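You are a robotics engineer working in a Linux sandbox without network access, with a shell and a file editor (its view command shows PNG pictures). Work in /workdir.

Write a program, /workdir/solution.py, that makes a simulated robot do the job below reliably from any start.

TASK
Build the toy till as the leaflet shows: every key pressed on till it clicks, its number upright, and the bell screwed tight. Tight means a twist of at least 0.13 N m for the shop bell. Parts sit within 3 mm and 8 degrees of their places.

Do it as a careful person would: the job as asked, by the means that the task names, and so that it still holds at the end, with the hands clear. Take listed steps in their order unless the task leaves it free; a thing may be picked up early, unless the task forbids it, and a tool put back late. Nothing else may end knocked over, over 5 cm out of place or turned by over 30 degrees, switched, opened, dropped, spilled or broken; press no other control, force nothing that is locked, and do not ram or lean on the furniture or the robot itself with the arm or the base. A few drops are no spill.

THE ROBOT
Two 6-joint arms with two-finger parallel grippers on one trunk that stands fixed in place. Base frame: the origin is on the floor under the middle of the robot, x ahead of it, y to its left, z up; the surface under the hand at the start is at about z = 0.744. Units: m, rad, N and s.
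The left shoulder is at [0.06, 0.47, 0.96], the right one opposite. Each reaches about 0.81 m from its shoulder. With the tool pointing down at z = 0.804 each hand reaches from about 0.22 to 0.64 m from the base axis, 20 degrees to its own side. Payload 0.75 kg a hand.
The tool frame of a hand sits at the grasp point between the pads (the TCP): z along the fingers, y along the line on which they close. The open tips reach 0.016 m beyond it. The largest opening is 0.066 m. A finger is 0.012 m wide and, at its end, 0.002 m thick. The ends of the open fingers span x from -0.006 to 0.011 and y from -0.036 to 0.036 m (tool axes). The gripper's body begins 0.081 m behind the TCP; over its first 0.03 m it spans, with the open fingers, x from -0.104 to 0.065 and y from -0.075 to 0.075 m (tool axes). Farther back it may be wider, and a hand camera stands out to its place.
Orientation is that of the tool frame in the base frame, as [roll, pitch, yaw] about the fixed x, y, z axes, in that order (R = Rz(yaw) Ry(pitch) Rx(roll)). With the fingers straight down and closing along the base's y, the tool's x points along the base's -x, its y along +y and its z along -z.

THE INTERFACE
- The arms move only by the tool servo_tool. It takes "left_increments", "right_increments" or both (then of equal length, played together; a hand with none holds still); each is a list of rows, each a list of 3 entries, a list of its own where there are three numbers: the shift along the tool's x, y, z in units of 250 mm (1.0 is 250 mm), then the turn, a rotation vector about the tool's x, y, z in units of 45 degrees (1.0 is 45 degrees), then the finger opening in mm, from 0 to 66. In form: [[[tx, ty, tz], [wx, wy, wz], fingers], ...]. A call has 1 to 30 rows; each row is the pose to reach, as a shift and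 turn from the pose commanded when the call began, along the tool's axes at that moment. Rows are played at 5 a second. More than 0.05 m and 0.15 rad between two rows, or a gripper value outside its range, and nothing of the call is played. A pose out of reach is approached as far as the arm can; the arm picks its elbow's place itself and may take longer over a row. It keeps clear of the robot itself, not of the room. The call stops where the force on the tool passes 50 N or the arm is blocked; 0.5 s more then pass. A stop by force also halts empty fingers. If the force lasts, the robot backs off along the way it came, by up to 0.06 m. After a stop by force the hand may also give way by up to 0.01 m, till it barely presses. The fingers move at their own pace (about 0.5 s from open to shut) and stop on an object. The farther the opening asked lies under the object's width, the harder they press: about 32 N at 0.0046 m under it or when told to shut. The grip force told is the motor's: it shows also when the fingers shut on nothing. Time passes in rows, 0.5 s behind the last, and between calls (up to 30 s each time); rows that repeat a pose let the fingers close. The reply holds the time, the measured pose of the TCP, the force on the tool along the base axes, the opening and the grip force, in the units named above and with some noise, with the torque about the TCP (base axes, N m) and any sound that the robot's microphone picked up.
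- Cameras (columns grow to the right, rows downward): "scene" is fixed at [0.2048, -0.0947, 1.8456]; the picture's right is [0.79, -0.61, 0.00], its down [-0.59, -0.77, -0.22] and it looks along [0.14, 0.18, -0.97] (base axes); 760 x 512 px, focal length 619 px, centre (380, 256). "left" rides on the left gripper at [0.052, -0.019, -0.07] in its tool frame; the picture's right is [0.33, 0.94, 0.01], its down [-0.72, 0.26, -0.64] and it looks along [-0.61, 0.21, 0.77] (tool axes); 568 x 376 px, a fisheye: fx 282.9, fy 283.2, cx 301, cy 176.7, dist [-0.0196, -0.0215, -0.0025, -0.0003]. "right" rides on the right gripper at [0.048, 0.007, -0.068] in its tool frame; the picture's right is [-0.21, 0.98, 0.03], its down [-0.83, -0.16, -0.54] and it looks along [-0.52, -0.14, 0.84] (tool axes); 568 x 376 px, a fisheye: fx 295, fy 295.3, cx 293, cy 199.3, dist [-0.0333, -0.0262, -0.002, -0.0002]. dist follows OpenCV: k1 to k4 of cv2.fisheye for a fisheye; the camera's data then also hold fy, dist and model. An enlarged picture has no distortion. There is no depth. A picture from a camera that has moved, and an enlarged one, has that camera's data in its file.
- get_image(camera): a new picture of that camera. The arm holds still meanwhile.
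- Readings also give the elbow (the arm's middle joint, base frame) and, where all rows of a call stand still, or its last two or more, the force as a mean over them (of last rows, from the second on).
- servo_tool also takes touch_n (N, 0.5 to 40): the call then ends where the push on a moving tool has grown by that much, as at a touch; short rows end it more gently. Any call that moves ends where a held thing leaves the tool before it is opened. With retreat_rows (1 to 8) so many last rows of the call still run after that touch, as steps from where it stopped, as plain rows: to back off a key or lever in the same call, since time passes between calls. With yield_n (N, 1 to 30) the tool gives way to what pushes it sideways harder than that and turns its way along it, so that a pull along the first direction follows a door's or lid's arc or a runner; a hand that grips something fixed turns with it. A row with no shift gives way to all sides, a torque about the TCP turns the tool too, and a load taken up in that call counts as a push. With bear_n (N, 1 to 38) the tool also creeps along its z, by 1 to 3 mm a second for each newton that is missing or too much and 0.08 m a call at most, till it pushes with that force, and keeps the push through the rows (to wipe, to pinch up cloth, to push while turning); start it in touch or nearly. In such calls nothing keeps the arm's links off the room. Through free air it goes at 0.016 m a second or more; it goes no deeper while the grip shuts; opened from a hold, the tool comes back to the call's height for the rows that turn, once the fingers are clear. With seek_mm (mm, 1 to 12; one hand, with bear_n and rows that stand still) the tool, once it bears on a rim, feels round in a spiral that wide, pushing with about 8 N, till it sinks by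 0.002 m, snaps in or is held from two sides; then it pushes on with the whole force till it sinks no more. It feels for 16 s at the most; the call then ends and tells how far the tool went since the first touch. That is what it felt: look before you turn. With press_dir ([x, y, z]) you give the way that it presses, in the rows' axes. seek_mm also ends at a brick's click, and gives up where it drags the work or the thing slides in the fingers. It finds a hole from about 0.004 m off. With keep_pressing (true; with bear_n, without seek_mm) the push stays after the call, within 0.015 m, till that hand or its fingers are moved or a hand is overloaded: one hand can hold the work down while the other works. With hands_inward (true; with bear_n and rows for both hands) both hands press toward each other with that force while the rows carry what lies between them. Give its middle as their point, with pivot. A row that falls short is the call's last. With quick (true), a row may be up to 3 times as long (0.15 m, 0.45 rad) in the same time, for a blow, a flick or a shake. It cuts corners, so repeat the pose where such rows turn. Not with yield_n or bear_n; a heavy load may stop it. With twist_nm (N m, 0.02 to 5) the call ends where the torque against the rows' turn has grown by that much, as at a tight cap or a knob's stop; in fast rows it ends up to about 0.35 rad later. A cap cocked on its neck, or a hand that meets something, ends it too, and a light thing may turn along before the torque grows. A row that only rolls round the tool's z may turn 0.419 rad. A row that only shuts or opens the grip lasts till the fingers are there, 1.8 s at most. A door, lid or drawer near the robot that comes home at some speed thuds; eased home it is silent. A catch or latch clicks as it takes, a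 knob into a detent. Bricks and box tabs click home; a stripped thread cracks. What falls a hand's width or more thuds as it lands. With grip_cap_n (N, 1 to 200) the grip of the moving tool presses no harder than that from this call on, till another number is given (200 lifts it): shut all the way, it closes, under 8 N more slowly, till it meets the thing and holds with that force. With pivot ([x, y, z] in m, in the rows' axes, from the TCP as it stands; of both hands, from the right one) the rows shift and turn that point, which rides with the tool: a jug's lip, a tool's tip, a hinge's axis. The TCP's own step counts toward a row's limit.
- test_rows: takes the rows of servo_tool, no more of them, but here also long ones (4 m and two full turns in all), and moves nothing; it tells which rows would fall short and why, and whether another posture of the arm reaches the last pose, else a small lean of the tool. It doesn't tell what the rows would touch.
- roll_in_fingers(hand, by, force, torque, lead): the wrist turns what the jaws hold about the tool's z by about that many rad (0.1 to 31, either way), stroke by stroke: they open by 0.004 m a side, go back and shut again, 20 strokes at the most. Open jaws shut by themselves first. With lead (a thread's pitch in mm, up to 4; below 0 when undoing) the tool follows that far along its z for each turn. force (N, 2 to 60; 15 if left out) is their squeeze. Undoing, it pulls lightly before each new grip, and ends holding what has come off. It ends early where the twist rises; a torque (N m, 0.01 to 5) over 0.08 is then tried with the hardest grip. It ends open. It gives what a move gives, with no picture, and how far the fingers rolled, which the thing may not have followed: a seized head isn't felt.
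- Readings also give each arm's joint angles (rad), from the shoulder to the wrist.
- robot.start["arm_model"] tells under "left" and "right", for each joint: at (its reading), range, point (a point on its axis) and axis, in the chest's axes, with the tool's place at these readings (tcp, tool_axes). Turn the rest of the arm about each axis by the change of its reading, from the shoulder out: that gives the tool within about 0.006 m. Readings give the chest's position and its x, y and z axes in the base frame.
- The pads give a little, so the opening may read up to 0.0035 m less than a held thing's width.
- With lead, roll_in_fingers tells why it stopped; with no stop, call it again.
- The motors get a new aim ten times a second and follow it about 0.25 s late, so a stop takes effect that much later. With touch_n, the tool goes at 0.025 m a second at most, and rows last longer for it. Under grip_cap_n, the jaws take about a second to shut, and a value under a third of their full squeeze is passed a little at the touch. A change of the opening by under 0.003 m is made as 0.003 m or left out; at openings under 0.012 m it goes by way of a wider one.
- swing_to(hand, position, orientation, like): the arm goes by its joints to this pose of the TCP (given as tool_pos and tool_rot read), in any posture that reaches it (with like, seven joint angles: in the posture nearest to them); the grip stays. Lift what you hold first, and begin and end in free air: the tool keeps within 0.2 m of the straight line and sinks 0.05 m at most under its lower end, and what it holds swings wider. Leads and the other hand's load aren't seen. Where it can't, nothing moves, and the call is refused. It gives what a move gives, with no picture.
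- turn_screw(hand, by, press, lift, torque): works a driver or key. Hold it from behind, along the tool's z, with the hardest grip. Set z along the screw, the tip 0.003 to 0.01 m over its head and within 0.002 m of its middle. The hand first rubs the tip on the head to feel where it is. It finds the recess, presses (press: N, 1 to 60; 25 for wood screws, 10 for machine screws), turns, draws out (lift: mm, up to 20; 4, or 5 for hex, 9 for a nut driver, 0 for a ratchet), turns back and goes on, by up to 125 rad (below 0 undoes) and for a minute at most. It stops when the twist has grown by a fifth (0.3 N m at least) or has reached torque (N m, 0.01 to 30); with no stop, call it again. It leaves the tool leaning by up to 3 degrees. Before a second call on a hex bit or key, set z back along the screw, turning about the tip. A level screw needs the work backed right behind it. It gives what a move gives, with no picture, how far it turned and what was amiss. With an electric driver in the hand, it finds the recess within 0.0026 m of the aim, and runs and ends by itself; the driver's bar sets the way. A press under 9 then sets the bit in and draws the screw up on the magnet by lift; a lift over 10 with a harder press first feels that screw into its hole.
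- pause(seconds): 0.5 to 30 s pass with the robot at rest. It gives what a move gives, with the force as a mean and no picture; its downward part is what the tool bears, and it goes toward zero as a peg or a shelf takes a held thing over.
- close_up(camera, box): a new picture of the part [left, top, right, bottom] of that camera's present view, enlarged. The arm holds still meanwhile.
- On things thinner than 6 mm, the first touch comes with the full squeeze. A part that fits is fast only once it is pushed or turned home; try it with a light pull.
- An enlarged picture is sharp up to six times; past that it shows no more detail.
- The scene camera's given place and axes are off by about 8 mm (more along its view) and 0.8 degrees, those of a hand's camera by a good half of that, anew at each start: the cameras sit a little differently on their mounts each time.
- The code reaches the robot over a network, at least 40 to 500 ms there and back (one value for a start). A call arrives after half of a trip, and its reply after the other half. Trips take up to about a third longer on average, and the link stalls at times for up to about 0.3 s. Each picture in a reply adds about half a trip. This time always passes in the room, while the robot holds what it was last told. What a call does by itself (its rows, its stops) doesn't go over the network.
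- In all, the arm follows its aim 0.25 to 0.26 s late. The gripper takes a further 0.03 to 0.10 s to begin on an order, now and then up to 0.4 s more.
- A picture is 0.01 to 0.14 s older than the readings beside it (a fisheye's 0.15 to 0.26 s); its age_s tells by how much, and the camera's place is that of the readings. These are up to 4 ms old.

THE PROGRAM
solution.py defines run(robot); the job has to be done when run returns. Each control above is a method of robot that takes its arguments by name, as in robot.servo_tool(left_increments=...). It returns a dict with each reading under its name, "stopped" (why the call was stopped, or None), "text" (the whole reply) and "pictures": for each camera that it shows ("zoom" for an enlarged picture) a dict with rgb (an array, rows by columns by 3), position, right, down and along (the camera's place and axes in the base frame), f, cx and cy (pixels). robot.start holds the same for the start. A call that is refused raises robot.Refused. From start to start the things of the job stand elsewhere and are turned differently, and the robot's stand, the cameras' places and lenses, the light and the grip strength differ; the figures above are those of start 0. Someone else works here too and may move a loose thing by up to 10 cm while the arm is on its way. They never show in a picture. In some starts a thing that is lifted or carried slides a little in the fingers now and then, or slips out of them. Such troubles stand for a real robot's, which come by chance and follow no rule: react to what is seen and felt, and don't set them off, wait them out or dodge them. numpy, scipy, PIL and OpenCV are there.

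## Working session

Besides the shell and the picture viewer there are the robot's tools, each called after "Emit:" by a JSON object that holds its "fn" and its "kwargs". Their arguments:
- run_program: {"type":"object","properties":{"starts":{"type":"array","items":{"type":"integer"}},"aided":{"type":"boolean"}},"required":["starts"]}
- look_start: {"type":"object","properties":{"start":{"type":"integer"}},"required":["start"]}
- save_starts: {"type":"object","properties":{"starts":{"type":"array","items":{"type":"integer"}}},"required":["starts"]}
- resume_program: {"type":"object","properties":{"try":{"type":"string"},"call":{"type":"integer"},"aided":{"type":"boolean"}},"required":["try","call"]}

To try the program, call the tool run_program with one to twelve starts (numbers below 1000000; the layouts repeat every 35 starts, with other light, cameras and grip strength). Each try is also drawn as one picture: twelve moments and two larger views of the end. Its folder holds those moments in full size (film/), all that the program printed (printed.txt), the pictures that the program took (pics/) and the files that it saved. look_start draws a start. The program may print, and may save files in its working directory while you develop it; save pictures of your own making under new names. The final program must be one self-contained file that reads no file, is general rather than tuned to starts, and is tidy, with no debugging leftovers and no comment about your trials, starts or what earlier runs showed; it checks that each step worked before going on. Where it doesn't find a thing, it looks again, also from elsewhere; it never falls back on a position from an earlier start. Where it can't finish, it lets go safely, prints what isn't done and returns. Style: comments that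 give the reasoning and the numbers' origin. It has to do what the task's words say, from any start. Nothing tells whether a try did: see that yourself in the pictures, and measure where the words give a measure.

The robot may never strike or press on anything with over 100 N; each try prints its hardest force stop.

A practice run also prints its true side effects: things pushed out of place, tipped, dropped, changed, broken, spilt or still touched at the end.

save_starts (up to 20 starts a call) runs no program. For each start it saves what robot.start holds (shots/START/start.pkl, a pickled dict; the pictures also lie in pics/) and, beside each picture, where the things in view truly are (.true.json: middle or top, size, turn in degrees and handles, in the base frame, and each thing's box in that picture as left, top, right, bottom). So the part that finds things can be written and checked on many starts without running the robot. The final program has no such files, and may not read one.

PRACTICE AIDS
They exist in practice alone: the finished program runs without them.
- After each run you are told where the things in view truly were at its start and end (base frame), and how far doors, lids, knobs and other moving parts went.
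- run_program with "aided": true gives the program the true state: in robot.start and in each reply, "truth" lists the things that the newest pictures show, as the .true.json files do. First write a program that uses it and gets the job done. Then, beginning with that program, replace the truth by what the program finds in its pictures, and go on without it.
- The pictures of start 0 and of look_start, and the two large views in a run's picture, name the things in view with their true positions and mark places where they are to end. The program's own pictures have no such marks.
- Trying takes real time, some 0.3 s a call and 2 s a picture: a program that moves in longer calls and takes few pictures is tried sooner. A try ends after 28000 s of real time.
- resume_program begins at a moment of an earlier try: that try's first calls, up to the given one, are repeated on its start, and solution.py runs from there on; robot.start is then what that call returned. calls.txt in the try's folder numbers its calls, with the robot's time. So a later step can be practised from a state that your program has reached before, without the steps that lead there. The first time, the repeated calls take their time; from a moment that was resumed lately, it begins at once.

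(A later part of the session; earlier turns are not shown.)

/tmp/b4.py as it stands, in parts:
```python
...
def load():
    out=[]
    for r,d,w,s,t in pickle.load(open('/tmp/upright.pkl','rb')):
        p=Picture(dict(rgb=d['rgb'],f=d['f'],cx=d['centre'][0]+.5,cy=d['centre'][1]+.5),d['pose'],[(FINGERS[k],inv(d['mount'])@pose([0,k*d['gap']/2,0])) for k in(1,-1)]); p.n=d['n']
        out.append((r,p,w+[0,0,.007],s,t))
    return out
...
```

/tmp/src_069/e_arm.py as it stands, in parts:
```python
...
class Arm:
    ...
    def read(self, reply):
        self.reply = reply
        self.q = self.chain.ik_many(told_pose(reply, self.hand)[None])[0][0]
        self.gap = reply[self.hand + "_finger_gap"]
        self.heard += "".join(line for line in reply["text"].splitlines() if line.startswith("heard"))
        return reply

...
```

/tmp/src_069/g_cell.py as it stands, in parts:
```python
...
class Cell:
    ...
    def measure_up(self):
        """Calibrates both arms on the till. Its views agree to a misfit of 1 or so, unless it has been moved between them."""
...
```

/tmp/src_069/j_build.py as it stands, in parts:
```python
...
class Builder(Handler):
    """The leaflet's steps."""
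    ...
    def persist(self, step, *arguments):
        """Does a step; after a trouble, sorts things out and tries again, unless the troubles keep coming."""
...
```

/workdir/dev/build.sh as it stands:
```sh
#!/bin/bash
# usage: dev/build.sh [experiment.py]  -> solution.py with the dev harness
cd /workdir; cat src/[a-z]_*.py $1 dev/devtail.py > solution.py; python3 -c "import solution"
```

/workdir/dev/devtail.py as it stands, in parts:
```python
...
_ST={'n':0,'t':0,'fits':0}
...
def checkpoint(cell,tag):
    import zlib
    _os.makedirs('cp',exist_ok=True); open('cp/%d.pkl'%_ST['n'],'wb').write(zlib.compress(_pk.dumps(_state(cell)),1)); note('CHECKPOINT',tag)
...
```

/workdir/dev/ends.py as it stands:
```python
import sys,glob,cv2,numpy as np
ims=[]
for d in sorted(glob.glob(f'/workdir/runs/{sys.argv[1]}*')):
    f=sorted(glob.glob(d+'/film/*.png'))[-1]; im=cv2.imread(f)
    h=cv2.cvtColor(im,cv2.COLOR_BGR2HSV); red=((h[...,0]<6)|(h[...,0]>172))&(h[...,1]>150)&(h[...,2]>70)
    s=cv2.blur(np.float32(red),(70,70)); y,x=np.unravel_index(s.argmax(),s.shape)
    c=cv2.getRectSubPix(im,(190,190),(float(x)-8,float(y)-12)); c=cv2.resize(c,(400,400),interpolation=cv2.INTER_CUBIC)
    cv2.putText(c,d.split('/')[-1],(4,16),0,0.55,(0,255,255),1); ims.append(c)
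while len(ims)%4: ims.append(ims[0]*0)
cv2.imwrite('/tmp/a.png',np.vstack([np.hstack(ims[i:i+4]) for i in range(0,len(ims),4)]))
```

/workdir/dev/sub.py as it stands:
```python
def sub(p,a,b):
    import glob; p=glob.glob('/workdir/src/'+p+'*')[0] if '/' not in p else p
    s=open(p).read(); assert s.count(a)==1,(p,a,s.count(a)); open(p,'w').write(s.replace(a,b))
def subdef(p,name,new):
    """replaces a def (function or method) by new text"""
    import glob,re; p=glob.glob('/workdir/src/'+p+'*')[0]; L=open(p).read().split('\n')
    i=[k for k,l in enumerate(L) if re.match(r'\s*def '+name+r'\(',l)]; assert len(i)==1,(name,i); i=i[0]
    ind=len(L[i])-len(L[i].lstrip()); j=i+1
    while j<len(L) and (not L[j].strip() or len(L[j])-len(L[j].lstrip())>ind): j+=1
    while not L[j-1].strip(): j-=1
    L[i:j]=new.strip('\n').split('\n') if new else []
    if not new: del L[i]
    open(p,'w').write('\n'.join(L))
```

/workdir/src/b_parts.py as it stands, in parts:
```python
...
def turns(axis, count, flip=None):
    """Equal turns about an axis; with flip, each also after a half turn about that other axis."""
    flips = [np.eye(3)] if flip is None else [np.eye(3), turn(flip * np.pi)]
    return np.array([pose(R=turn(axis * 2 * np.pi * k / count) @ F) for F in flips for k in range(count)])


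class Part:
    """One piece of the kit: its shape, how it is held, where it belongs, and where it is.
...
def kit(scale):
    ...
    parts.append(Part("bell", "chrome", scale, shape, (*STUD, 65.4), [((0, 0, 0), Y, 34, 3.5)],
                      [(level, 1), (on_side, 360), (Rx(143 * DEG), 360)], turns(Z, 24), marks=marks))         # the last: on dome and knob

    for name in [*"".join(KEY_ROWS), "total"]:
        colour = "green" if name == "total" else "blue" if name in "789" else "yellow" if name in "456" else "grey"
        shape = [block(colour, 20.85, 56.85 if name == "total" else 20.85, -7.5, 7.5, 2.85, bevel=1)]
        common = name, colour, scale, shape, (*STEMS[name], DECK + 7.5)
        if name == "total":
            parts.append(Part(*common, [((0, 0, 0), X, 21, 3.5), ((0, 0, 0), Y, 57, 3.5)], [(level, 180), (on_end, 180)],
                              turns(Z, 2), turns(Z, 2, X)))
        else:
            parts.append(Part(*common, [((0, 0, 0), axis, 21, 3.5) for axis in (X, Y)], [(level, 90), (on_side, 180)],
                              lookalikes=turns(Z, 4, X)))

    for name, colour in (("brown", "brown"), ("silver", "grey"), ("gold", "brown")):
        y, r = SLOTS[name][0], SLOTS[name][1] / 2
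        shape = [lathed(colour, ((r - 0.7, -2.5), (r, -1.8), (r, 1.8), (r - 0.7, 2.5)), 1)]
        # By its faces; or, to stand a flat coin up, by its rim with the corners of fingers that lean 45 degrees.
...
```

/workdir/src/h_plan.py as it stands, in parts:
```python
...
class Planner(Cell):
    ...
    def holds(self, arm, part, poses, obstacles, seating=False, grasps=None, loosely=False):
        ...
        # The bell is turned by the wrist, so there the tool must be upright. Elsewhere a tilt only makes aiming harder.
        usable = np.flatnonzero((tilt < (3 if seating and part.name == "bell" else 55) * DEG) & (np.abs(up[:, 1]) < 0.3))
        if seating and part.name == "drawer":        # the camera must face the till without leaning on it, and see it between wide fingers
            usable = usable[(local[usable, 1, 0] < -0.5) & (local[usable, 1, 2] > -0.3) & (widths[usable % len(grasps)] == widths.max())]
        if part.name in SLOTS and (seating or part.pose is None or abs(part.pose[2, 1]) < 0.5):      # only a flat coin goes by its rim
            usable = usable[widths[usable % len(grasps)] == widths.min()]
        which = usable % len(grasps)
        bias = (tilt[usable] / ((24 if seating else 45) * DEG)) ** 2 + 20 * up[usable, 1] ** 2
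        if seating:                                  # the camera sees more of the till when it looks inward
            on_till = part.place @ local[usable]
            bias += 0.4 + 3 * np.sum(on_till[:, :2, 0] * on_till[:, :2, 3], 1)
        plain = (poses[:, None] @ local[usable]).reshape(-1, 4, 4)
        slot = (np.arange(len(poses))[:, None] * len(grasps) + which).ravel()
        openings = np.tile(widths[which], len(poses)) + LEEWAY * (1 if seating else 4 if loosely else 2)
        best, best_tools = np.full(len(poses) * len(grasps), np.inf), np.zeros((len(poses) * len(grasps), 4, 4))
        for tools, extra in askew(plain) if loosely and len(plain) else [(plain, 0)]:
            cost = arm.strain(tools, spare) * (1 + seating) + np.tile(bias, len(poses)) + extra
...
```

Emit:
{"fn": "run_program", "kwargs": {"starts": [542,543,544,545,546,548,549,550]}}

```text
start 542: the program ran to its end; ended at 1264 s after 944 calls; force stops 0; side effects: none; picture: runs/073_start542/film.png
truly, at the start (base frame, m): till body middle [0.509, -0.105, 0.782], turned -90.0 degrees; cash insert middle [0.51, 0.212, 0.759], turned -103.0 degrees; display post middle [0.552, -0.364, 0.775], turned 120.0 degrees; price display middle [0.551, -0.488, 0.762], turned -84.0 degrees; paper roll middle [0.431, -0.417, 0.758], turned -95.0 degrees; gold play coin middle [0.304, -0.44, 0.763], turned 70.0 degrees; silver play coin middle [0.337, -0.348, 0.761], turned 70.0 degrees; brown play coin middle [0.32, -0.395, 0.759], turned 70.0 degrees; number five key middle [0.588, 0.059, 0.749], turned 92.0 degrees; number seven key middle [0.345, 0.292, 0.749], turned 43.0 degrees; number two key middle [0.341, -0.015, 0.749], turned -57.0 degrees; number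 nine key middle [0.634, 0.147, 0.749], turned 99.0 degrees; number one key middle [0.337, 0.251, 0.749], turned -22.0 degrees; number zero key middle [0.401, 0.109, 0.749], turned -24.0 degrees; number eight key middle [0.333, 0.16, 0.749], turned -103.0 degrees; number three key middle [0.434, 0.066, 0.749], turned -173.0 degrees
truly, at the end (base frame, m): till body middle [0.373, -0.026, 0.782], turned -166.0 degrees; cash insert middle [0.365, 0.009, 0.765], turned -166.0 degrees; display post middle [0.436, -0.075, 0.828], turned -166.0 degrees; price display middle [0.436, -0.075, 0.87], turned -166.0 degrees; paper roll middle [0.307, -0.098, 0.814], turned 14.0 degrees; gold play coin middle [0.291, -0.042, 0.811], turned -166.0 degrees; silver play coin middle [0.283, -0.012, 0.809], turned -167.0 degrees; brown play coin middle [0.277, 0.019, 0.807], turned -165.0 degrees; number five key middle [0.416, 0.007, 0.801], turned -166.0 degrees; number seven key middle [0.461, -0.02, 0.801], turned -166.0 degrees; number two key middle [0.407, 0.044, 0.801], turned -166.0 degrees; number nine key middle [0.388, -0.038, 0.801], turned -167.0 degrees; number one key middle [0.443, 0.053, 0.801], turned -167.0 degrees; number zero key middle [0.332, 0.026, 0.801], turned -166.0 degrees; number eight key middle [0.425, -0.029, 0.801], turned -167.0 degrees; number three key middle [0.371, 0.035, 0.801], turned -166.0 degrees
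bell: tightened with 0.24 N m
The till is built.

start 543: the program ran to its end; ended at 3088 s after 1450 calls; force stops 1, the hardest at 50 N; side effects: none; picture: runs/073_start543/film.png
truly, at the start (base frame, m): till body middle [0.509, -0.029, 0.777], turned -88.0 degrees; cash insert middle [0.438, 0.267, 0.755], turned -94.0 degrees; display post middle [0.427, -0.484, 0.771], turned 149.0 degrees; price display middle [0.693, -0.403, 0.758], turned 133.0 degrees; paper roll middle [0.349, -0.129, 0.754], turned 6.0 degrees; gold play coin middle [0.393, -0.344, 0.759], turned 87.0 degrees; silver play coin middle [0.398, -0.249, 0.757], turned 87.0 degrees; brown play coin middle [0.395, -0.298, 0.755], turned 87.0 degrees; number five key middle [0.673, 0.171, 0.745], turned 48.0 degrees; number seven key middle [0.353, 0.115, 0.745], turned -155.0 degrees; number two key middle [0.264, 0.257, 0.745], turned 157.0 degrees; number nine key middle [0.266, 0.099, 0.745], turned -179.0 degrees; number one key middle [0.233, 0.315, 0.745], turned -167.0 degrees; number zero key middle [0.412, -0.179, 0.745], turned -52.0 degrees; number eight key middle [0.343, -0.043, 0.745], turned 58.0 degrees; number three key middle [0.32, 0.049, 0.745], turned -18.0 degrees
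truly, at the end (base frame, m): till body middle [0.369, -0.042, 0.777], turned -166.0 degrees; cash insert middle [0.361, -0.008, 0.761], turned -166.0 degrees; display post middle [0.431, -0.089, 0.823], turned -166.0 degrees; price display middle [0.43, -0.089, 0.863], turned -166.0 degrees; paper roll middle [0.306, -0.112, 0.808], turned 14.0 degrees; gold play coin middle [0.291, -0.057, 0.805], turned -167.0 degrees; silver play coin middle [0.283, -0.028, 0.803], turned -166.0 degrees; brown play coin middle [0.276, 0.002, 0.801], turned 14.0 degrees; number five key middle [0.411, -0.009, 0.796], turned -166.0 degrees; number seven key middle [0.454, -0.036, 0.796], turned -166.0 degrees; number two key middle [0.402, 0.026, 0.796], turned -166.0 degrees; number nine key middle [0.384, -0.053, 0.796], turned -166.0 degrees; number one key middle [0.437, 0.035, 0.796], turned -166.0 degrees; number zero key middle [0.329, 0.008, 0.796], turned -166.0 degrees; number eight key middle [0.419, -0.044, 0.796], turned -167.0 degrees; number three key middle [0.367, 0.018, 0.796], turned -166.0 degrees
the fingers shut to 14.2 mm on the key total
the key total is not to be found
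the key total is not to be found
the key total is not to be found
the key total is not to be found
the key total is not to be found
something lies where the key 3 was to be set down
bell: tightened with 0.21 N m
The till is built.

start 544: the program ran to its end; ended at 1650 s after 1001 calls; force stops 0; side effects: none; picture: runs/073_start544/film.png
truly, at the start (base frame, m): till body middle [0.565, 0.046, 0.775], turned -82.0 degrees; cash insert middle [0.513, 0.314, 0.754], turned 142.0 degrees; display post middle [0.516, -0.35, 0.769], turned 84.0 degrees; price display middle [0.693, -0.311, 0.757], turned -30.0 degrees; paper roll middle [0.613, -0.141, 0.753], turned -162.0 degrees; gold play coin middle [0.477, -0.43, 0.758], turned 108.0 degrees; silver play coin middle [0.451, -0.347, 0.756], turned 108.0 degrees; brown play coin middle [0.465, -0.389, 0.754], turned 108.0 degrees; number five key middle [0.425, 0.042, 0.745], turned -62.0 degrees; number seven key middle [0.308, 0.121, 0.745], turned 14.0 degrees; number two key middle [0.44, 0.15, 0.745], turned -18.0 degrees; number nine key middle [0.256, 0.341, 0.745], turned -43.0 degrees; number one key middle [0.399, -0.061, 0.745], turned 107.0 degrees; number zero key middle [0.366, 0.389, 0.745], turned -75.0 degrees; number eight key middle [0.464, 0.203, 0.745], turned -137.0 degrees; number three key middle [0.397, 0.344, 0.745], turned -160.0 degrees
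truly, at the end (base frame, m): till body middle [0.395, -0.005, 0.775], turned -152.0 degrees; cash insert middle [0.381, 0.024, 0.76], turned -152.0 degrees; display post middle [0.461, -0.032, 0.816], turned 118.0 degrees; price display middle [0.461, -0.032, 0.853], turned -152.0 degrees; paper roll middle [0.355, -0.082, 0.803], turned -152.0 degrees; gold play coin middle [0.329, -0.036, 0.801], turned -152.0 degrees; silver play coin middle [0.316, -0.012, 0.799], turned -152.0 degrees; brown play coin middle [0.302, 0.012, 0.797], turned -152.0 degrees; number five key middle [0.425, 0.034, 0.792], turned -152.0 degrees; number seven key middle [0.47, 0.021, 0.792], turned -152.0 degrees; number two key middle [0.409, 0.064, 0.792], turned -151.0 degrees; number nine key middle [0.411, -0.011, 0.792], turned -152.0 degrees; number one key middle [0.438, 0.079, 0.792], turned -151.0 degrees; number zero key middle [0.349, 0.031, 0.792], turned -152.0 degrees; number eight key middle [0.441, 0.005, 0.792], turned -152.0 degrees; number three key middle [0.38, 0.048, 0.792], turned -151.0 degrees
bell: tightened with 0.21 N m
The till is built.

start 545: the program ran to its end; ended at 1767 s after 1102 calls; force stops 0; side effects: none; picture: runs/073_start545/film.png
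truly, at the start (base frame, m): till body middle [0.5, -0.171, 0.789], turned -92.0 degrees; cash insert middle [0.615, 0.228, 0.766], turned 81.0 degrees; display post middle [0.262, -0.382, 0.783], turned -166.0 degrees; price display middle [0.47, -0.559, 0.769], turned -67.0 degrees; paper roll middle [0.238, -0.153, 0.764], turned -117.0 degrees; gold play coin middle [0.326, -0.386, 0.77], turned 72.0 degrees; silver play coin middle [0.294, -0.481, 0.768], turned 72.0 degrees; brown play coin middle [0.31, -0.435, 0.765], turned 72.0 degrees; number five key middle [0.367, -0.078, 0.755], turned 140.0 degrees; number seven key middle [0.319, -0.032, 0.755], turned -46.0 degrees; number two key middle [0.437, 0.241, 0.755], turned 73.0 degrees; number nine key middle [0.281, 0.03, 0.755], turned 108.0 degrees; number one key middle [0.518, 0.007, 0.755], turned -25.0 degrees; number zero key middle [0.334, -0.217, 0.755], turned 23.0 degrees; number eight key middle [0.56, 0.038, 0.755], turned -138.0 degrees; number three key middle [0.424, 0.023, 0.755], turned -17.0 degrees
truly, at the end (base frame, m): till body middle [0.352, -0.021, 0.789], turned 179.0 degrees; cash insert middle [0.354, 0.017, 0.772], turned 179.0 degrees; display post middle [0.403, -0.086, 0.837], turned 179.0 degrees; price display middle [0.403, -0.086, 0.88], turned 179.0 degrees; paper roll middle [0.268, -0.075, 0.822], turned -1.0 degrees; gold play coin middle [0.265, -0.016, 0.819], turned 179.0 degrees; silver play coin middle [0.268, 0.017, 0.817], turned 179.0 degrees; brown play coin middle [0.267, 0.049, 0.815], turned 178.0 degrees; number five key middle [0.404, 0.002, 0.809], turned 179.0 degrees; number seven key middle [0.442, -0.037, 0.809], turned 179.0 degrees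; number two key middle [0.404, 0.041, 0.809], turned 179.0 degrees; number nine key middle [0.365, -0.036, 0.809], turned 179.0 degrees; number one key middle [0.443, 0.04, 0.809], turned 180.0 degrees; number zero key middle [0.325, 0.042, 0.809], turned 179.0 degrees; number eight key middle [0.403, -0.036, 0.809], turned 180.0 degrees; number three key middle [0.366, 0.041, 0.809], turned 179.0 degrees
bell: tightened with 0.21 N m
The till is built.

start 546: the program ran to its end; ended at 1454 s after 1075 calls; force stops 1, the hardest at 50 N; side effects: none; picture: runs/073_start546/film.png
truly, at the start (base frame, m): till body middle [0.57, 0.018, 0.773], turned 84.0 degrees; cash insert middle [0.591, 0.424, 0.749], turned 112.0 degrees; display post middle [0.414, -0.369, 0.767], turned 59.0 degrees; price display middle [0.589, -0.311, 0.753], turned 151.0 degrees; paper roll middle [0.345, 0.065, 0.748], turned 79.0 degrees; gold play coin middle [0.395, -0.158, 0.754], turned 99.0 degrees; silver play coin middle [0.412, -0.258, 0.751], turned 99.0 degrees; brown play coin middle [0.404, -0.209, 0.749], turned 99.0 degrees; number five key middle [0.327, 0.228, 0.739], turned 92.0 degrees; number seven key middle [0.439, 0.218, 0.739], turned -109.0 degrees; number two key middle [0.647, 0.184, 0.739], turned -35.0 degrees; number nine key middle [0.33, 0.134, 0.739], turned 104.0 degrees; number one key middle [0.403, 0.054, 0.739], turned 20.0 degrees; number zero key middle [0.415, 0.348, 0.739], turned 91.0 degrees; number eight key middle [0.673, 0.28, 0.739], turned -144.0 degrees; number three key middle [0.477, 0.201, 0.739], turned 154.0 degrees
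truly, at the end (base frame, m): till body middle [0.422, -0.001, 0.773], turned -163.0 degrees; cash insert middle [0.412, 0.035, 0.756], turned -163.0 degrees; display post middle [0.49, -0.049, 0.822], turned 107.0 degrees; price display middle [0.49, -0.049, 0.865], turned -163.0 degrees; paper roll middle [0.359, -0.079, 0.807], turned 17.0 degrees; gold play coin middle [0.337, -0.023, 0.803], turned -164.0 degrees; silver play coin middle [0.328, 0.008, 0.801], turned -163.0 degrees; brown play coin middle [0.319, 0.039, 0.799], turned -164.0 degrees; number five key middle [0.465, 0.036, 0.793], turned -163.0 degrees; number seven key middle [0.513, 0.01, 0.793], turned -163.0 degrees; number two key middle [0.454, 0.074, 0.793], turned -163.0 degrees; number nine key middle [0.439, -0.012, 0.793], turned -163.0 degrees; number one key middle [0.491, 0.085, 0.793], turned -163.0 degrees; number zero key middle [0.377, 0.05, 0.793], turned -163.0 degrees; number eight key middle [0.476, -0.001, 0.793], turned -163.0 degrees; number three key middle [0.416, 0.062, 0.793], turned -163.0 degrees
bell: tightened with 0.32 N m
The till is built.

start 548: the program ran to its end; ended at 1895 s after 1112 calls; force stops 0; side effects: none; picture: runs/073_start548/film.png
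truly, at the start (base frame, m): till body middle [0.481, -0.156, 0.784], turned -88.0 degrees; cash insert middle [0.581, 0.194, 0.762], turned 107.0 degrees; display post middle [0.316, -0.305, 0.778], turned 166.0 degrees; price display middle [0.51, -0.588, 0.765], turned -145.0 degrees; paper roll middle [0.271, -0.417, 0.761], turned 155.0 degrees; gold play coin middle [0.369, -0.357, 0.766], turned 84.0 degrees; silver play coin middle [0.36, -0.45, 0.764], turned 84.0 degrees; brown play coin middle [0.364, -0.404, 0.762], turned 84.0 degrees; number five key middle [0.271, 0.162, 0.753], turned 101.0 degrees; number seven key middle [0.32, -0.006, 0.753], turned -88.0 degrees; number two key middle [0.505, 0.327, 0.753], turned -45.0 degrees; number nine key middle [0.294, 0.219, 0.753], turned -148.0 degrees; number one key middle [0.329, -0.123, 0.753], turned 179.0 degrees; number zero key middle [0.339, 0.129, 0.753], turned 8.0 degrees; number eight key middle [0.272, 0.309, 0.753], turned -24.0 degrees; number three key middle [0.397, 0.077, 0.753], turned 144.0 degrees
truly, at the end (base frame, m): till body middle [0.36, -0.005, 0.784], turned -166.0 degrees; cash insert middle [0.352, 0.029, 0.768], turned -166.0 degrees; display post middle [0.421, -0.051, 0.829], turned -166.0 degrees; price display middle [0.421, -0.05, 0.869], turned -166.0 degrees; paper roll middle [0.298, -0.073, 0.815], turned 14.0 degrees; gold play coin middle [0.282, -0.02, 0.812], turned -166.0 degrees; silver play coin middle [0.274, 0.008, 0.81], turned -166.0 degrees; brown play coin middle [0.268, 0.038, 0.808], turned -166.0 degrees; number five key middle [0.401, 0.028, 0.803], turned -166.0 degrees; number seven key middle [0.444, 0.002, 0.803], turned -166.0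 degrees; number two key middle [0.392, 0.063, 0.803], turned -166.0 degrees; number nine key middle [0.375, -0.015, 0.803], turned -166.0 degrees; number one key middle [0.427, 0.072, 0.803], turned -166.0 degrees; number zero key middle [0.321, 0.045, 0.803], turned -166.0 degrees; number eight key middle [0.41, -0.006, 0.803], turned -166.0 degrees; number three key middle [0.357, 0.054, 0.803], turned -166.0 degrees
bell: tightened with 0.23 N m
The till is built.

start 549: the program ran to its end; ended at 1303 s after 921 calls; force stops 0; side effects: none; picture: runs/073_start549/film.png
truly, at the start (base frame, m): till body middle [0.459, -0.013, 0.772], turned 86.0 degrees; cash insert middle [0.494, 0.391, 0.751], turned 29.0 degrees; display post middle [0.491, -0.309, 0.767], turned -139.0 degrees; price display middle [0.47, -0.367, 0.754], turned 8.0 degrees; paper roll middle [0.287, -0.382, 0.75], turned 104.0 degrees; gold play coin middle [0.29, -0.238, 0.755], turned 92.0 degrees; silver play coin middle [0.287, -0.147, 0.753], turned 92.0 degrees; brown play coin middle [0.289, -0.193, 0.751], turned 92.0 degrees; number five key middle [0.27, 0.01, 0.742], turned -96.0 degrees; number seven key middle [0.415, 0.192, 0.742], turned 106.0 degrees; number two key middle [0.306, 0.057, 0.742], turned 41.0 degrees; number nine key middle [0.348, -0.003, 0.742], turned -124.0 degrees; number one key middle [0.297, 0.421, 0.742], turned -39.0 degrees; number zero key middle [0.508, 0.136, 0.742], turned 129.0 degrees; number eight key middle [0.577, 0.151, 0.742], turned 139.0 degrees; number three key middle [0.302, 0.37, 0.742], turned 76.0 degrees
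truly, at the end (base frame, m): till body middle [0.356, -0.002, 0.772], turned -179.0 degrees; cash insert middle [0.356, 0.032, 0.757], turned -179.0 degrees; display post middle [0.403, -0.059, 0.816], turned 91.0 degrees; price display middle [0.403, -0.059, 0.854], turned -179.0 degrees; paper roll middle [0.281, -0.053, 0.802], turned -179.0 degrees; gold play coin middle [0.28, 0.001, 0.799], turned -180.0 degrees; silver play coin middle [0.279, 0.03, 0.797], turned -180.0 degrees; brown play coin middle [0.278, 0.059, 0.796], turned -180.0 degrees; number five key middle [0.402, 0.019, 0.79], turned -180.0 degrees; number seven key middle [0.437, -0.015, 0.79], turned -179.0 degrees; number two key middle [0.402, 0.054, 0.79], turned -179.0 degrees; number nine key middle [0.368, -0.016, 0.79], turned -180.0 degrees; number one key middle [0.436, 0.055, 0.79], turned -179.0 degrees; number zero key middle [0.33, 0.053, 0.79], turned -179.0 degrees; number eight key middle [0.402, -0.015, 0.79], turned -179.0 degrees; number three key middle [0.367, 0.054, 0.79], turned -180.0 degrees
bell: tightened with 0.24 N m
The till is built.

start 550: the program ran to its end; ended at 1327 s after 1013 calls; force stops 0; side effects: none; picture: runs/073_start550/film.png
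truly, at the start (base frame, m): till body middle [0.537, 0.008, 0.782], turned -74.0 degrees; cash insert middle [0.538, 0.337, 0.758], turned -166.0 degrees; display post middle [0.337, -0.198, 0.775], turned -105.0 degrees; price display middle [0.606, -0.438, 0.761], turned -19.0 degrees; paper roll middle [0.541, -0.348, 0.757], turned -80.0 degrees; gold play coin middle [0.401, -0.287, 0.762], turned 105.0 degrees; silver play coin middle [0.428, -0.385, 0.76], turned 105.0 degrees; brown play coin middle [0.415, -0.337, 0.758], turned 105.0 degrees; number five key middle [0.298, 0.055, 0.748], turned 36.0 degrees; number seven key middle [0.56, 0.213, 0.748], turned 101.0 degrees; number two key middle [0.302, 0.133, 0.748], turned 37.0 degrees; number nine key middle [0.373, -0.024, 0.748], turned -113.0 degrees; number one key middle [0.437, 0.147, 0.748], turned -108.0 degrees; number zero key middle [0.326, 0.103, 0.748], turned -149.0 degrees; number eight key middle [0.324, 0.0, 0.748], turned -127.0 degrees; number three key middle [0.36, 0.197, 0.748], turned 28.0 degrees
truly, at the end (base frame, m): till body middle [0.406, 0.023, 0.782], turned -166.0 degrees; cash insert middle [0.398, 0.06, 0.764], turned -166.0 degrees; display post middle [0.472, -0.027, 0.83], turned -76.0 degrees; price display middle [0.472, -0.028, 0.873], turned -166.0 degrees; paper roll middle [0.339, -0.052, 0.815], turned 14.0 degrees; gold play coin middle [0.321, 0.006, 0.812], turned -167.0 degrees; silver play coin middle [0.315, 0.038, 0.809], turned 14.0 degrees; brown play coin middle [0.307, 0.068, 0.807], turned -166.0 degrees; number five key middle [0.451, 0.059, 0.802], turned -166.0 degrees; number seven key middle [0.498, 0.031, 0.802], turned -166.0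 degrees; number two key middle [0.441, 0.096, 0.802], turned -166.0 degrees; number nine key middle [0.423, 0.012, 0.802], turned -166.0 degrees; number one key middle [0.479, 0.106, 0.802], turned -166.0 degrees; number zero key middle [0.364, 0.077, 0.802], turned -166.0 degrees; number eight key middle [0.46, 0.021, 0.802], turned -166.0 degrees; number three key middle [0.404, 0.087, 0.802], turned -166.0 degrees
the fingers shut to 0.0 mm on the key 9
bell: tightened with 0.22 N m
The till is built.
```

```bash
cd /workdir && python3 dev/ends.py 073_; cat dev/raw.py dev/pos.py dev/callof.py
```

```text
# usage: raw.py 051_223 cols size n... -> /tmp/a.png
import sys,glob,cv2,numpy as np,json,os
d='/workdir/runs/'+sys.argv[1].replace('_','_start'); cols,S=int(sys.argv[2]),int(sys.argv[3]); ims=[]
for a in sys.argv[4:]:
    for n in range(int(a.split('-')[0]),int(a.split('-')[-1])+1):
        f=f'{d}/pics/{n:03d}_zoom.png'
        if not os.path.exists(f): continue
        im=cv2.imread(f)[::-1,::-1]; j=json.load(open(f[:-3]+'json')); s=S/max(im.shape[:2]); im=cv2.resize(im,None,fx=s,fy=s,interpolation=cv2.INTER_AREA)
        c=np.zeros((S,S,3),np.uint8); c[:im.shape[0],:im.shape[1]]=im
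        cv2.putText(c,f"{n} "+' '.join('%.2f'%v for v in j['position']),(3,14),0,0.45,(0,255,255),1); ims.append(c)
while len(ims)%cols: ims.append(ims[0]*0)
cv2.imwrite('/tmp/a.png',np.vstack([np.hstack(ims[i:i+cols]) for i in range(0,len(ims),cols)]))
# usage: pos.py 064_512 lo hi : picture numbers where the camera has moved
import json,glob,sys
last=None
for f in sorted(glob.glob('/workdir/runs/'+sys.argv[1].replace('_','_start')+'/pics/*_zoom.json'),key=lambda f:int(f.split('/')[-1].split('_')[0])):
    n=int(f.split('/')[-1].split('_')[0]); p=tuple(round(v*100) for v in json.load(open(f))['position'])
    if int(sys.argv[2])<=n<=int(sys.argv[3]) and p!=last: print(n,'%d,%d,%d'%p,end='; ')
    last=p
# usage: callof.py 069_535 picture numbers -> call numbers
import sys,glob
d='/workdir/runs/'+sys.argv[1].replace('_','_start')
P=sorted(int(f.split('/')[-1].split('_')[0]) for f in glob.glob(d+'/pics/*_zoom.json'))
C=[int(l.split()[0]) for l in open(d+'/calls.txt') if 'close_up' in l]
print(len(P),len(C),{n:C[P.index(int(n))] for n in sys.argv[2:]})
```

View /tmp/a.png

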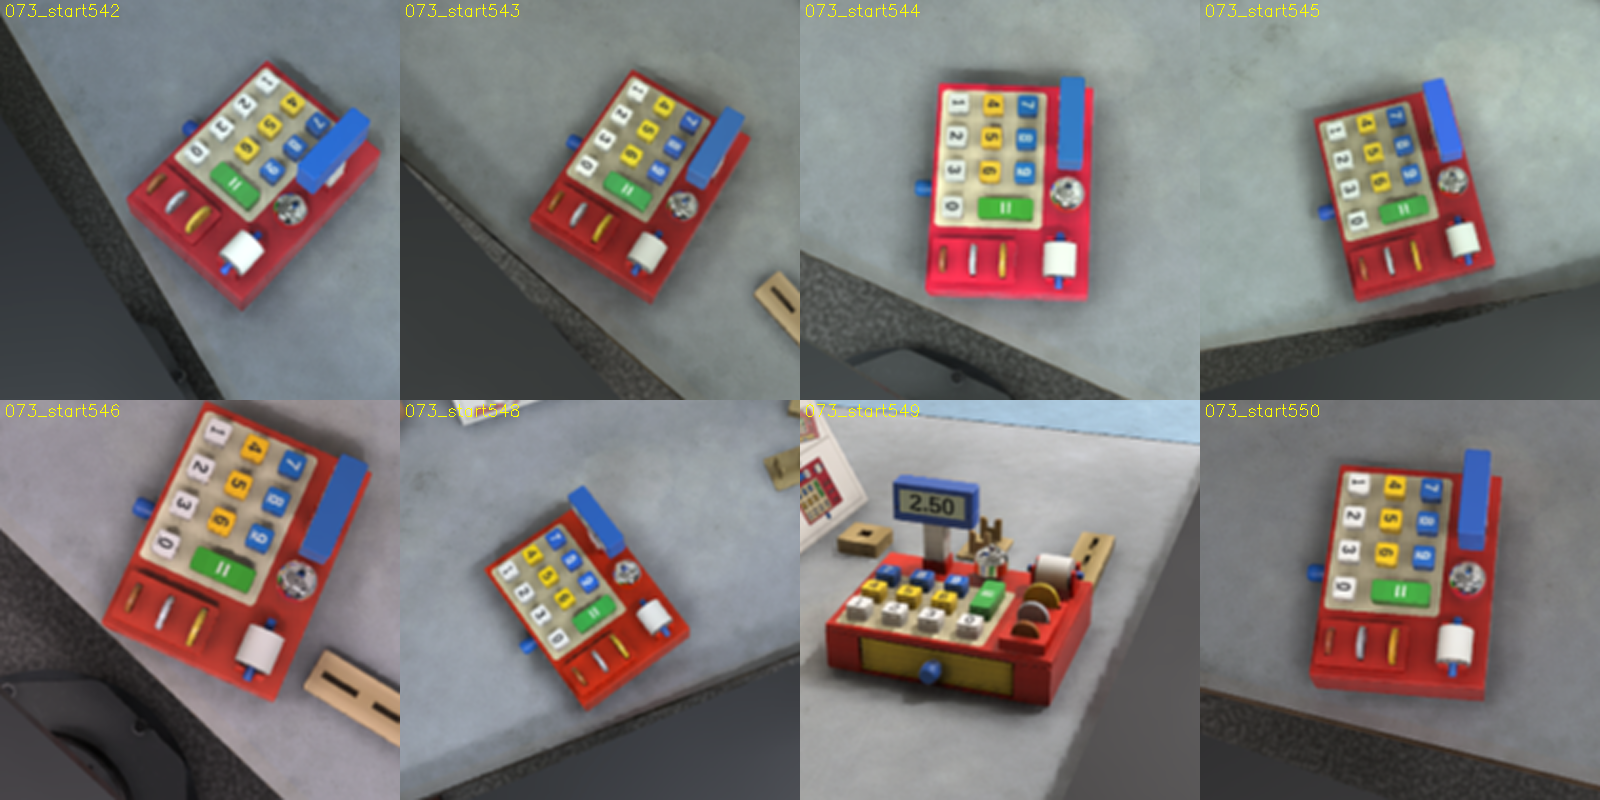

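```bash
cd /workdir && cat > /tmp/g.py <<'E'
import glob,cv2,numpy as np,json
for f in sorted(glob.glob('/workdir/runs/073_start543/pics/*_zoom.png'),key=lambda f:int(f.split('/')[-1].split('_')[0])):
    im=cv2.imread(f)[::4,::4].astype(float)+12; b,g,r=np.log(im).transpose(2,0,1)
    m=(g-r>0.25)&(g>b); n=int(f.split('/')[-1].split('_')[0]); j=json.load(open(f[:-3]+'json'))
    if m.mean()>0.01 and n<1100: print(n,round(m.mean()*100),int(j['f']),end='; ')
E
python3 /tmp/g.py
```

```text
66 26 460; 67 28 452; 68 47 767; 69 46 1123; 70 41 1137; 71 54 1033; 72 38 1667; 76 35 464; 77 2 271; 78 5 725; 79 44 455; 81 39 1749; 83 51 1275; 86 29 467; 89 1 1493; 90 42 1985; 99 2 460; 100 1 408; 103 8 1024; 106 8 955; 111 4 2118; 112 6 1474; 126 1 467; 128 4 965; 209 10 591; 234 4 1015; 237 2 1092; 241 2 270; 242 6 847; 248 6 829; 249 7 890; 254 3 280; 255 6 865; 259 5 1064; 262 3 360; 263 3 748; 264 52 951; 270 3 355; 292 19 359; 295 32 1023; 298 29 355; 307 19 357; 380 5 904; 388 3 597; 389 3 634; 390 3 623; 391 3 625; 392 3 625; 395 6 1399; 397 27 357; 400 34 353; 402 32 352; 410 28 409; 414 13 267; 416 27 273; 419 24 353; 421 33 357; 425 2 1162; 430 22 364; 437 4 857; 446 6 1389; 488 12 2118; 526 5 1089; 528 1 355; 529 32 1032; 531 3 357; 533 3 361; 534 3 752; 535 52 952; 538 20 357; 540 30 359; 542 20 362; 550 27 415; 553 8 266; 554 14 747; 555 13 839; 556 10 784; 557 13 713; 561 36 270; 562 7 1752; 563 8 1849; 568 21 278; 571 31 351; 573 34 355; 576 6 1406; 579 3 599; 580 3 625; 581 3 626; 582 3 617; 583 3 625; 585 27 361; 592 6 909; 637 12 2118; 668 6 1385; 677 4 831; 687 2 1175; 689 23 362; 691 33 353; 693 24 354; 710 9 404; 749 8 982; 750 2 417; 753 9 982; 770 20 1481; 774 2 1460; 777 6 1060; 788 40 970; 789 34 397; 856 9 999; 859 2 1464; 861 17 1479; 886 1 237; 891 5 163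; 892 5 163; 895 4 164; 898 2 163; 
```

```bash
cd /workdir && python3 dev/raw.py 073_543 6 260 103 106 128 209 234 237 242 248 249 254 255 259 262 263 270 380 388 395 437 446 526 554 561 562 576 579 592 668 677 749
```

```text
(no output)
```

View /tmp/a.png

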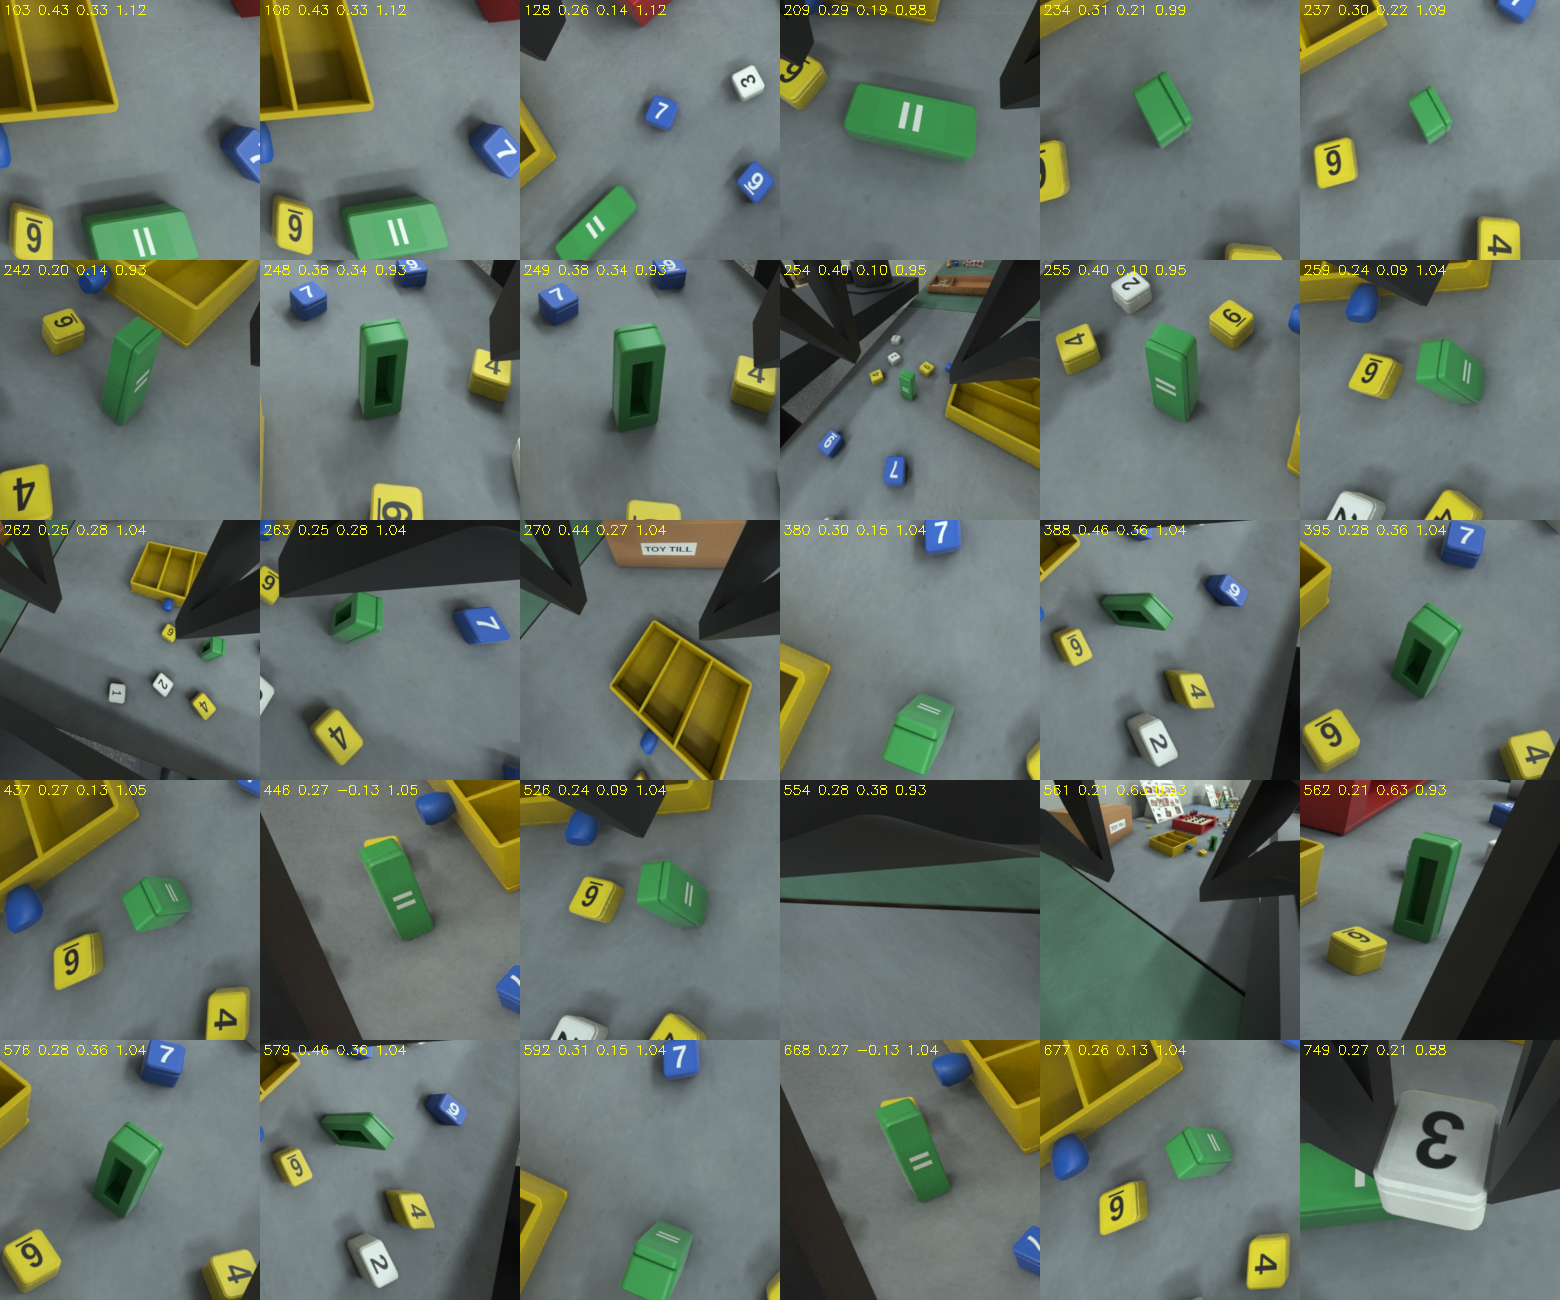

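```bash
cd /workdir && python3 dev/raw.py 073_543 5 320 205-212 233 234; python3 dev/callof.py 073_543 209 210; python3 - <<'E'
import json
for n in (208,209,210): print(json.load(open(f'/workdir/runs/073_start543/pics/{n}_zoom.json')))
E
```

```text
Traceback (most recent call last):
  File "/workdir/dev/callof.py", line 6, in <module>
    print(len(P),len(C),{n:C[P.index(int(n))] for n in sys.argv[2:]})
                             ~~~~~~~^^^^^^^^
ValueError: 210 is not in list
Traceback (most recent call last):
  File "<stdin>", line 2, in <module>
FileNotFoundError: [Errno 2] No such file or directory: '/workdir/runs/073_start543/pics/208_zoom.json'
```

View /tmp/a.png

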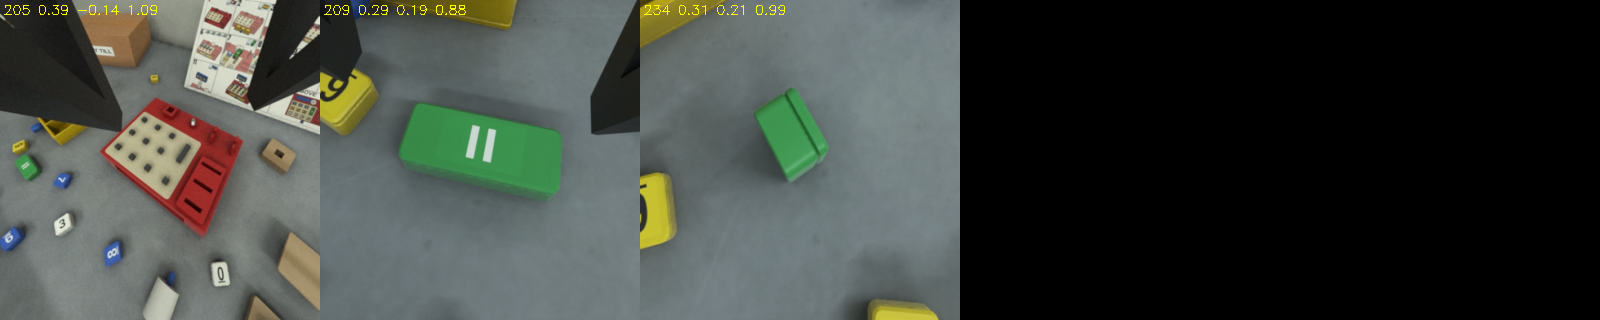

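```bash
cd /workdir && python3 - <<'E'
import glob,re,collections
S=collections.defaultdict(list)
for f in sorted(glob.glob('runs/0[3-7]*/notes.txt')):
    L=open(f).read().splitlines()
    for i,l in enumerate(L):
        w=l.split()
        if len(w)>5 and w[2]=='grip' and w[3]=='total':
            st=[x for x in L[i-3:i] if ' steer ' in x]
            tr=[x for x in L[i:i+25] if 'TROUBLE' in x and 'total' in x]
            S['long' if float(w[5])>40 else 'short'].append((f.split('/')[1],float(w[4]),float(w[5]),st[-1].split('steer')[1] if st else '',tr[:1]))
for k,v in S.items():
    print(k,len(v))
    for x in v:
        if x[4] or x[3][1:2]>'1': print('  ',x)
E
python3 dev/callof.py 073_543 209 234; ls runs/073_start543/pics | grep -E "^2[0-3][0-9]_.*png" | tr '\n' ' '
```

```text
long 55
   ('047_start168', 54.4, 56.4, ' 2 [-0.51 0.05 1.1]', [])
   ('054_start239', 59.2, 61.2, ' 2 [0.6 0.26 0.81]', [])
   ('054_start242', 56.9, 59.1, ' 2 [-1.6 0.85 -0.27]', [])
   ('054_start243', 51.8, 53.8, ' 3 [0.27 2 -0.74]', [])
   ('057_start266', 59.5, 61.7, ' 3 [0.21 -0.16 1.4]', [])
   ('060_start294', 54.3, 56.1, ' 2 [-0.65 -0.48 0.91]', [])
   ('060_start329', 54.2, 56.0, ' 2 [-0.73 0.84 0.18]', [])
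   ('060_start336', 59.5, 61.5, ' 2 [1.3 0.79 0.66]', [])
   ('067_start522', 57.0, 59.2, ' 2 [-0.53 0.41 -0.38]', [])
short 129
   ('036_start69', 18.3, 19.6, ' 2 [-0.46 -0.09 -0.77]', [])
   ('039_start148', 21.4, 22.5, ' 2 [1.1 -0.4 1]', [])
   ('044_start102', 20.5, 21.8, ' 1 [-0.86 -0.33 0.06]', ['#2075 3622s TROUBLE the key total has slipped out of the fingers'])
   ('045_start120', 18.6, 19.6, ' 2 [0.23 -0.44 0.36]', [])
   ('047_start143', 21.3, 22.7, ' 2 [-0.07 0.03 1.6]', [])
   ('054_start241', 22.6, 22.0, ' 2 [-0.16 0.55 -0.55]', [])
   ('054_start260', 18.6, 19.6, ' 2 [-0.01 0.78 0.83]', [])
   ('056_start220', 20.6, 21.6, ' 2 [0.49 -0.26 -0.19]', [])
   ('060_start323', 21.6, 22.5, ' 2 [1.1 0.59 0.77]', [])
   ('060_start336', 21.6, 22.7, ' 2 [-0.38 0.25 1.1]', [])
   ('067_start526', 20.6, 21.6, ' 2 [0.04 0.88 0.16]', [])
582 582 {'209': 184, '234': 206}
200_zoom.png 203_zoom.png 205_zoom.png 209_zoom.png 218_zoom.png 221_zoom.png 223_zoom.png 225_zoom.png 227_zoom.png 230_zoom.png 232_zoom.png 234_zoom.png 236_zoom.png 237_zoom.png 
```

```bash
cd /workdir && cat > /tmp/e.py <<'E'
exec(open('/workdir/dev/sub.py').read())
sub('b_parts','''            parts.append(Part(*common, [((0, 0, 0), X, 21, 3.5), ((0, 0, 0), Y, 57, 3.5)], [(level, 180), (on_end, 180)],
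                              turns(Z, 2), turns(Z, 2, X)))''','''            parts.append(Part(*common, [((0, 0, 0), X, 21, 3.5), ((0, 0, 0), Y, 57, 3.5)],
                              [(level, 180), (on_end, 180), (on_side, 180)], turns(Z, 2), turns(Z, 2, X)))''')
sub('h_plan','''        if seating:                                  # the camera sees more''','''        bias += 0.5 * (part.name == "total") * (widths[which] > 0.04)    # lengthwise, it leaves the open fingers only 2 to 6 mm a side
        if seating:                                  # the camera sees more''')
E
python3 /tmp/e.py; ls shots/543 2>/dev/null
cat > /tmp/x.py <<'E'

def run(robot):
    import pickle
    now, st = robot.start, pickle.load(open('/workdir/shots/543/start.pkl', 'rb'))
    robot.start = st
    _ST['start'] = {**st, 'pictures': {c: {**{k: v for k, v in p.items() if k != 'rgb'}, 'shape': p['rgb'].shape} for c, p in st['pictures'].items()}}
    c = Builder(robot)
    for a in c.arms.values(): a.read(now)
    c.measure_up()
    c.persist(c.survey)
    c.persist(c.bring_till)
    checkpoint(c, "end")
E
dev/build.sh /tmp/x.py
```

```text
(no output)
```

Emit:
{"fn": "save_starts", "kwargs": {"starts": [543]}}

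```text
shots/543: start.pkl, pics/000_scene.true.json, pics/000_right.true.json, pics/000_left.true.json
```

Emit:
{"fn": "resume_program", "kwargs": {"try": "073_start543", "call": 206}}

```text
start 543: the program ran to its end; ended at 689 s after 378 calls; force stops 0; side effects: none; picture: runs/075_start543/film.png
truly, at the start (base frame, m): till body middle [0.509, -0.029, 0.777], turned -88.0 degrees; cash insert middle [0.438, 0.267, 0.755], turned -94.0 degrees; display post middle [0.427, -0.484, 0.771], turned 149.0 degrees; price display middle [0.693, -0.403, 0.758], turned 133.0 degrees; paper roll middle [0.349, -0.129, 0.754], turned 6.0 degrees; gold play coin middle [0.393, -0.344, 0.759], turned 87.0 degrees; silver play coin middle [0.398, -0.249, 0.757], turned 87.0 degrees; brown play coin middle [0.395, -0.298, 0.755], turned 87.0 degrees; number five key middle [0.673, 0.171, 0.745], turned 48.0 degrees; number seven key middle [0.353, 0.115, 0.745], turned -155.0 degrees; number two key middle [0.264, 0.257, 0.745], turned 157.0 degrees; number nine key middle [0.266, 0.099, 0.745], turned -179.0 degrees; number one key middle [0.233, 0.315, 0.745], turned -167.0 degrees; number zero key middle [0.412, -0.179, 0.745], turned -52.0 degrees; number eight key middle [0.343, -0.043, 0.745], turned 58.0 degrees; number three key middle [0.32, 0.049, 0.745], turned -18.0 degrees
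truly, at the end (base frame, m): till body middle [0.374, -0.037, 0.777], turned -165.0 degrees; cash insert middle [0.438, 0.267, 0.755], turned -94.0 degrees; display post middle [0.427, -0.484, 0.771], turned 149.0 degrees; price display middle [0.693, -0.403, 0.758], turned 133.0 degrees; paper roll middle [0.323, -0.231, 0.754], turned 60.0 degrees; gold play coin middle [0.393, -0.344, 0.759], turned 87.0 degrees; silver play coin middle [0.398, -0.249, 0.757], turned 87.0 degrees; brown play coin middle [0.395, -0.298, 0.755], turned 87.0 degrees; number five key middle [0.673, 0.171, 0.745], turned 48.0 degrees; number seven key middle [0.412, 0.501, 0.745], turned -149.0 degrees; number two key middle [0.264, 0.257, 0.745], turned 157.0 degrees; number nine key middle [0.398, -0.547, 0.745], turned 150.0 degrees; number one key middle [0.233, 0.315, 0.745], turned -167.0 degrees; number zero key middle [0.355, -0.485, 0.745], turned 180.0 degrees; number eight key middle [0.47, -0.538, 0.745], turned -150.0 degrees; number three key middle [0.308, 0.218, 0.745], turned 90.0 degrees
real 412 s, cpu 104 s, 426 MB
```

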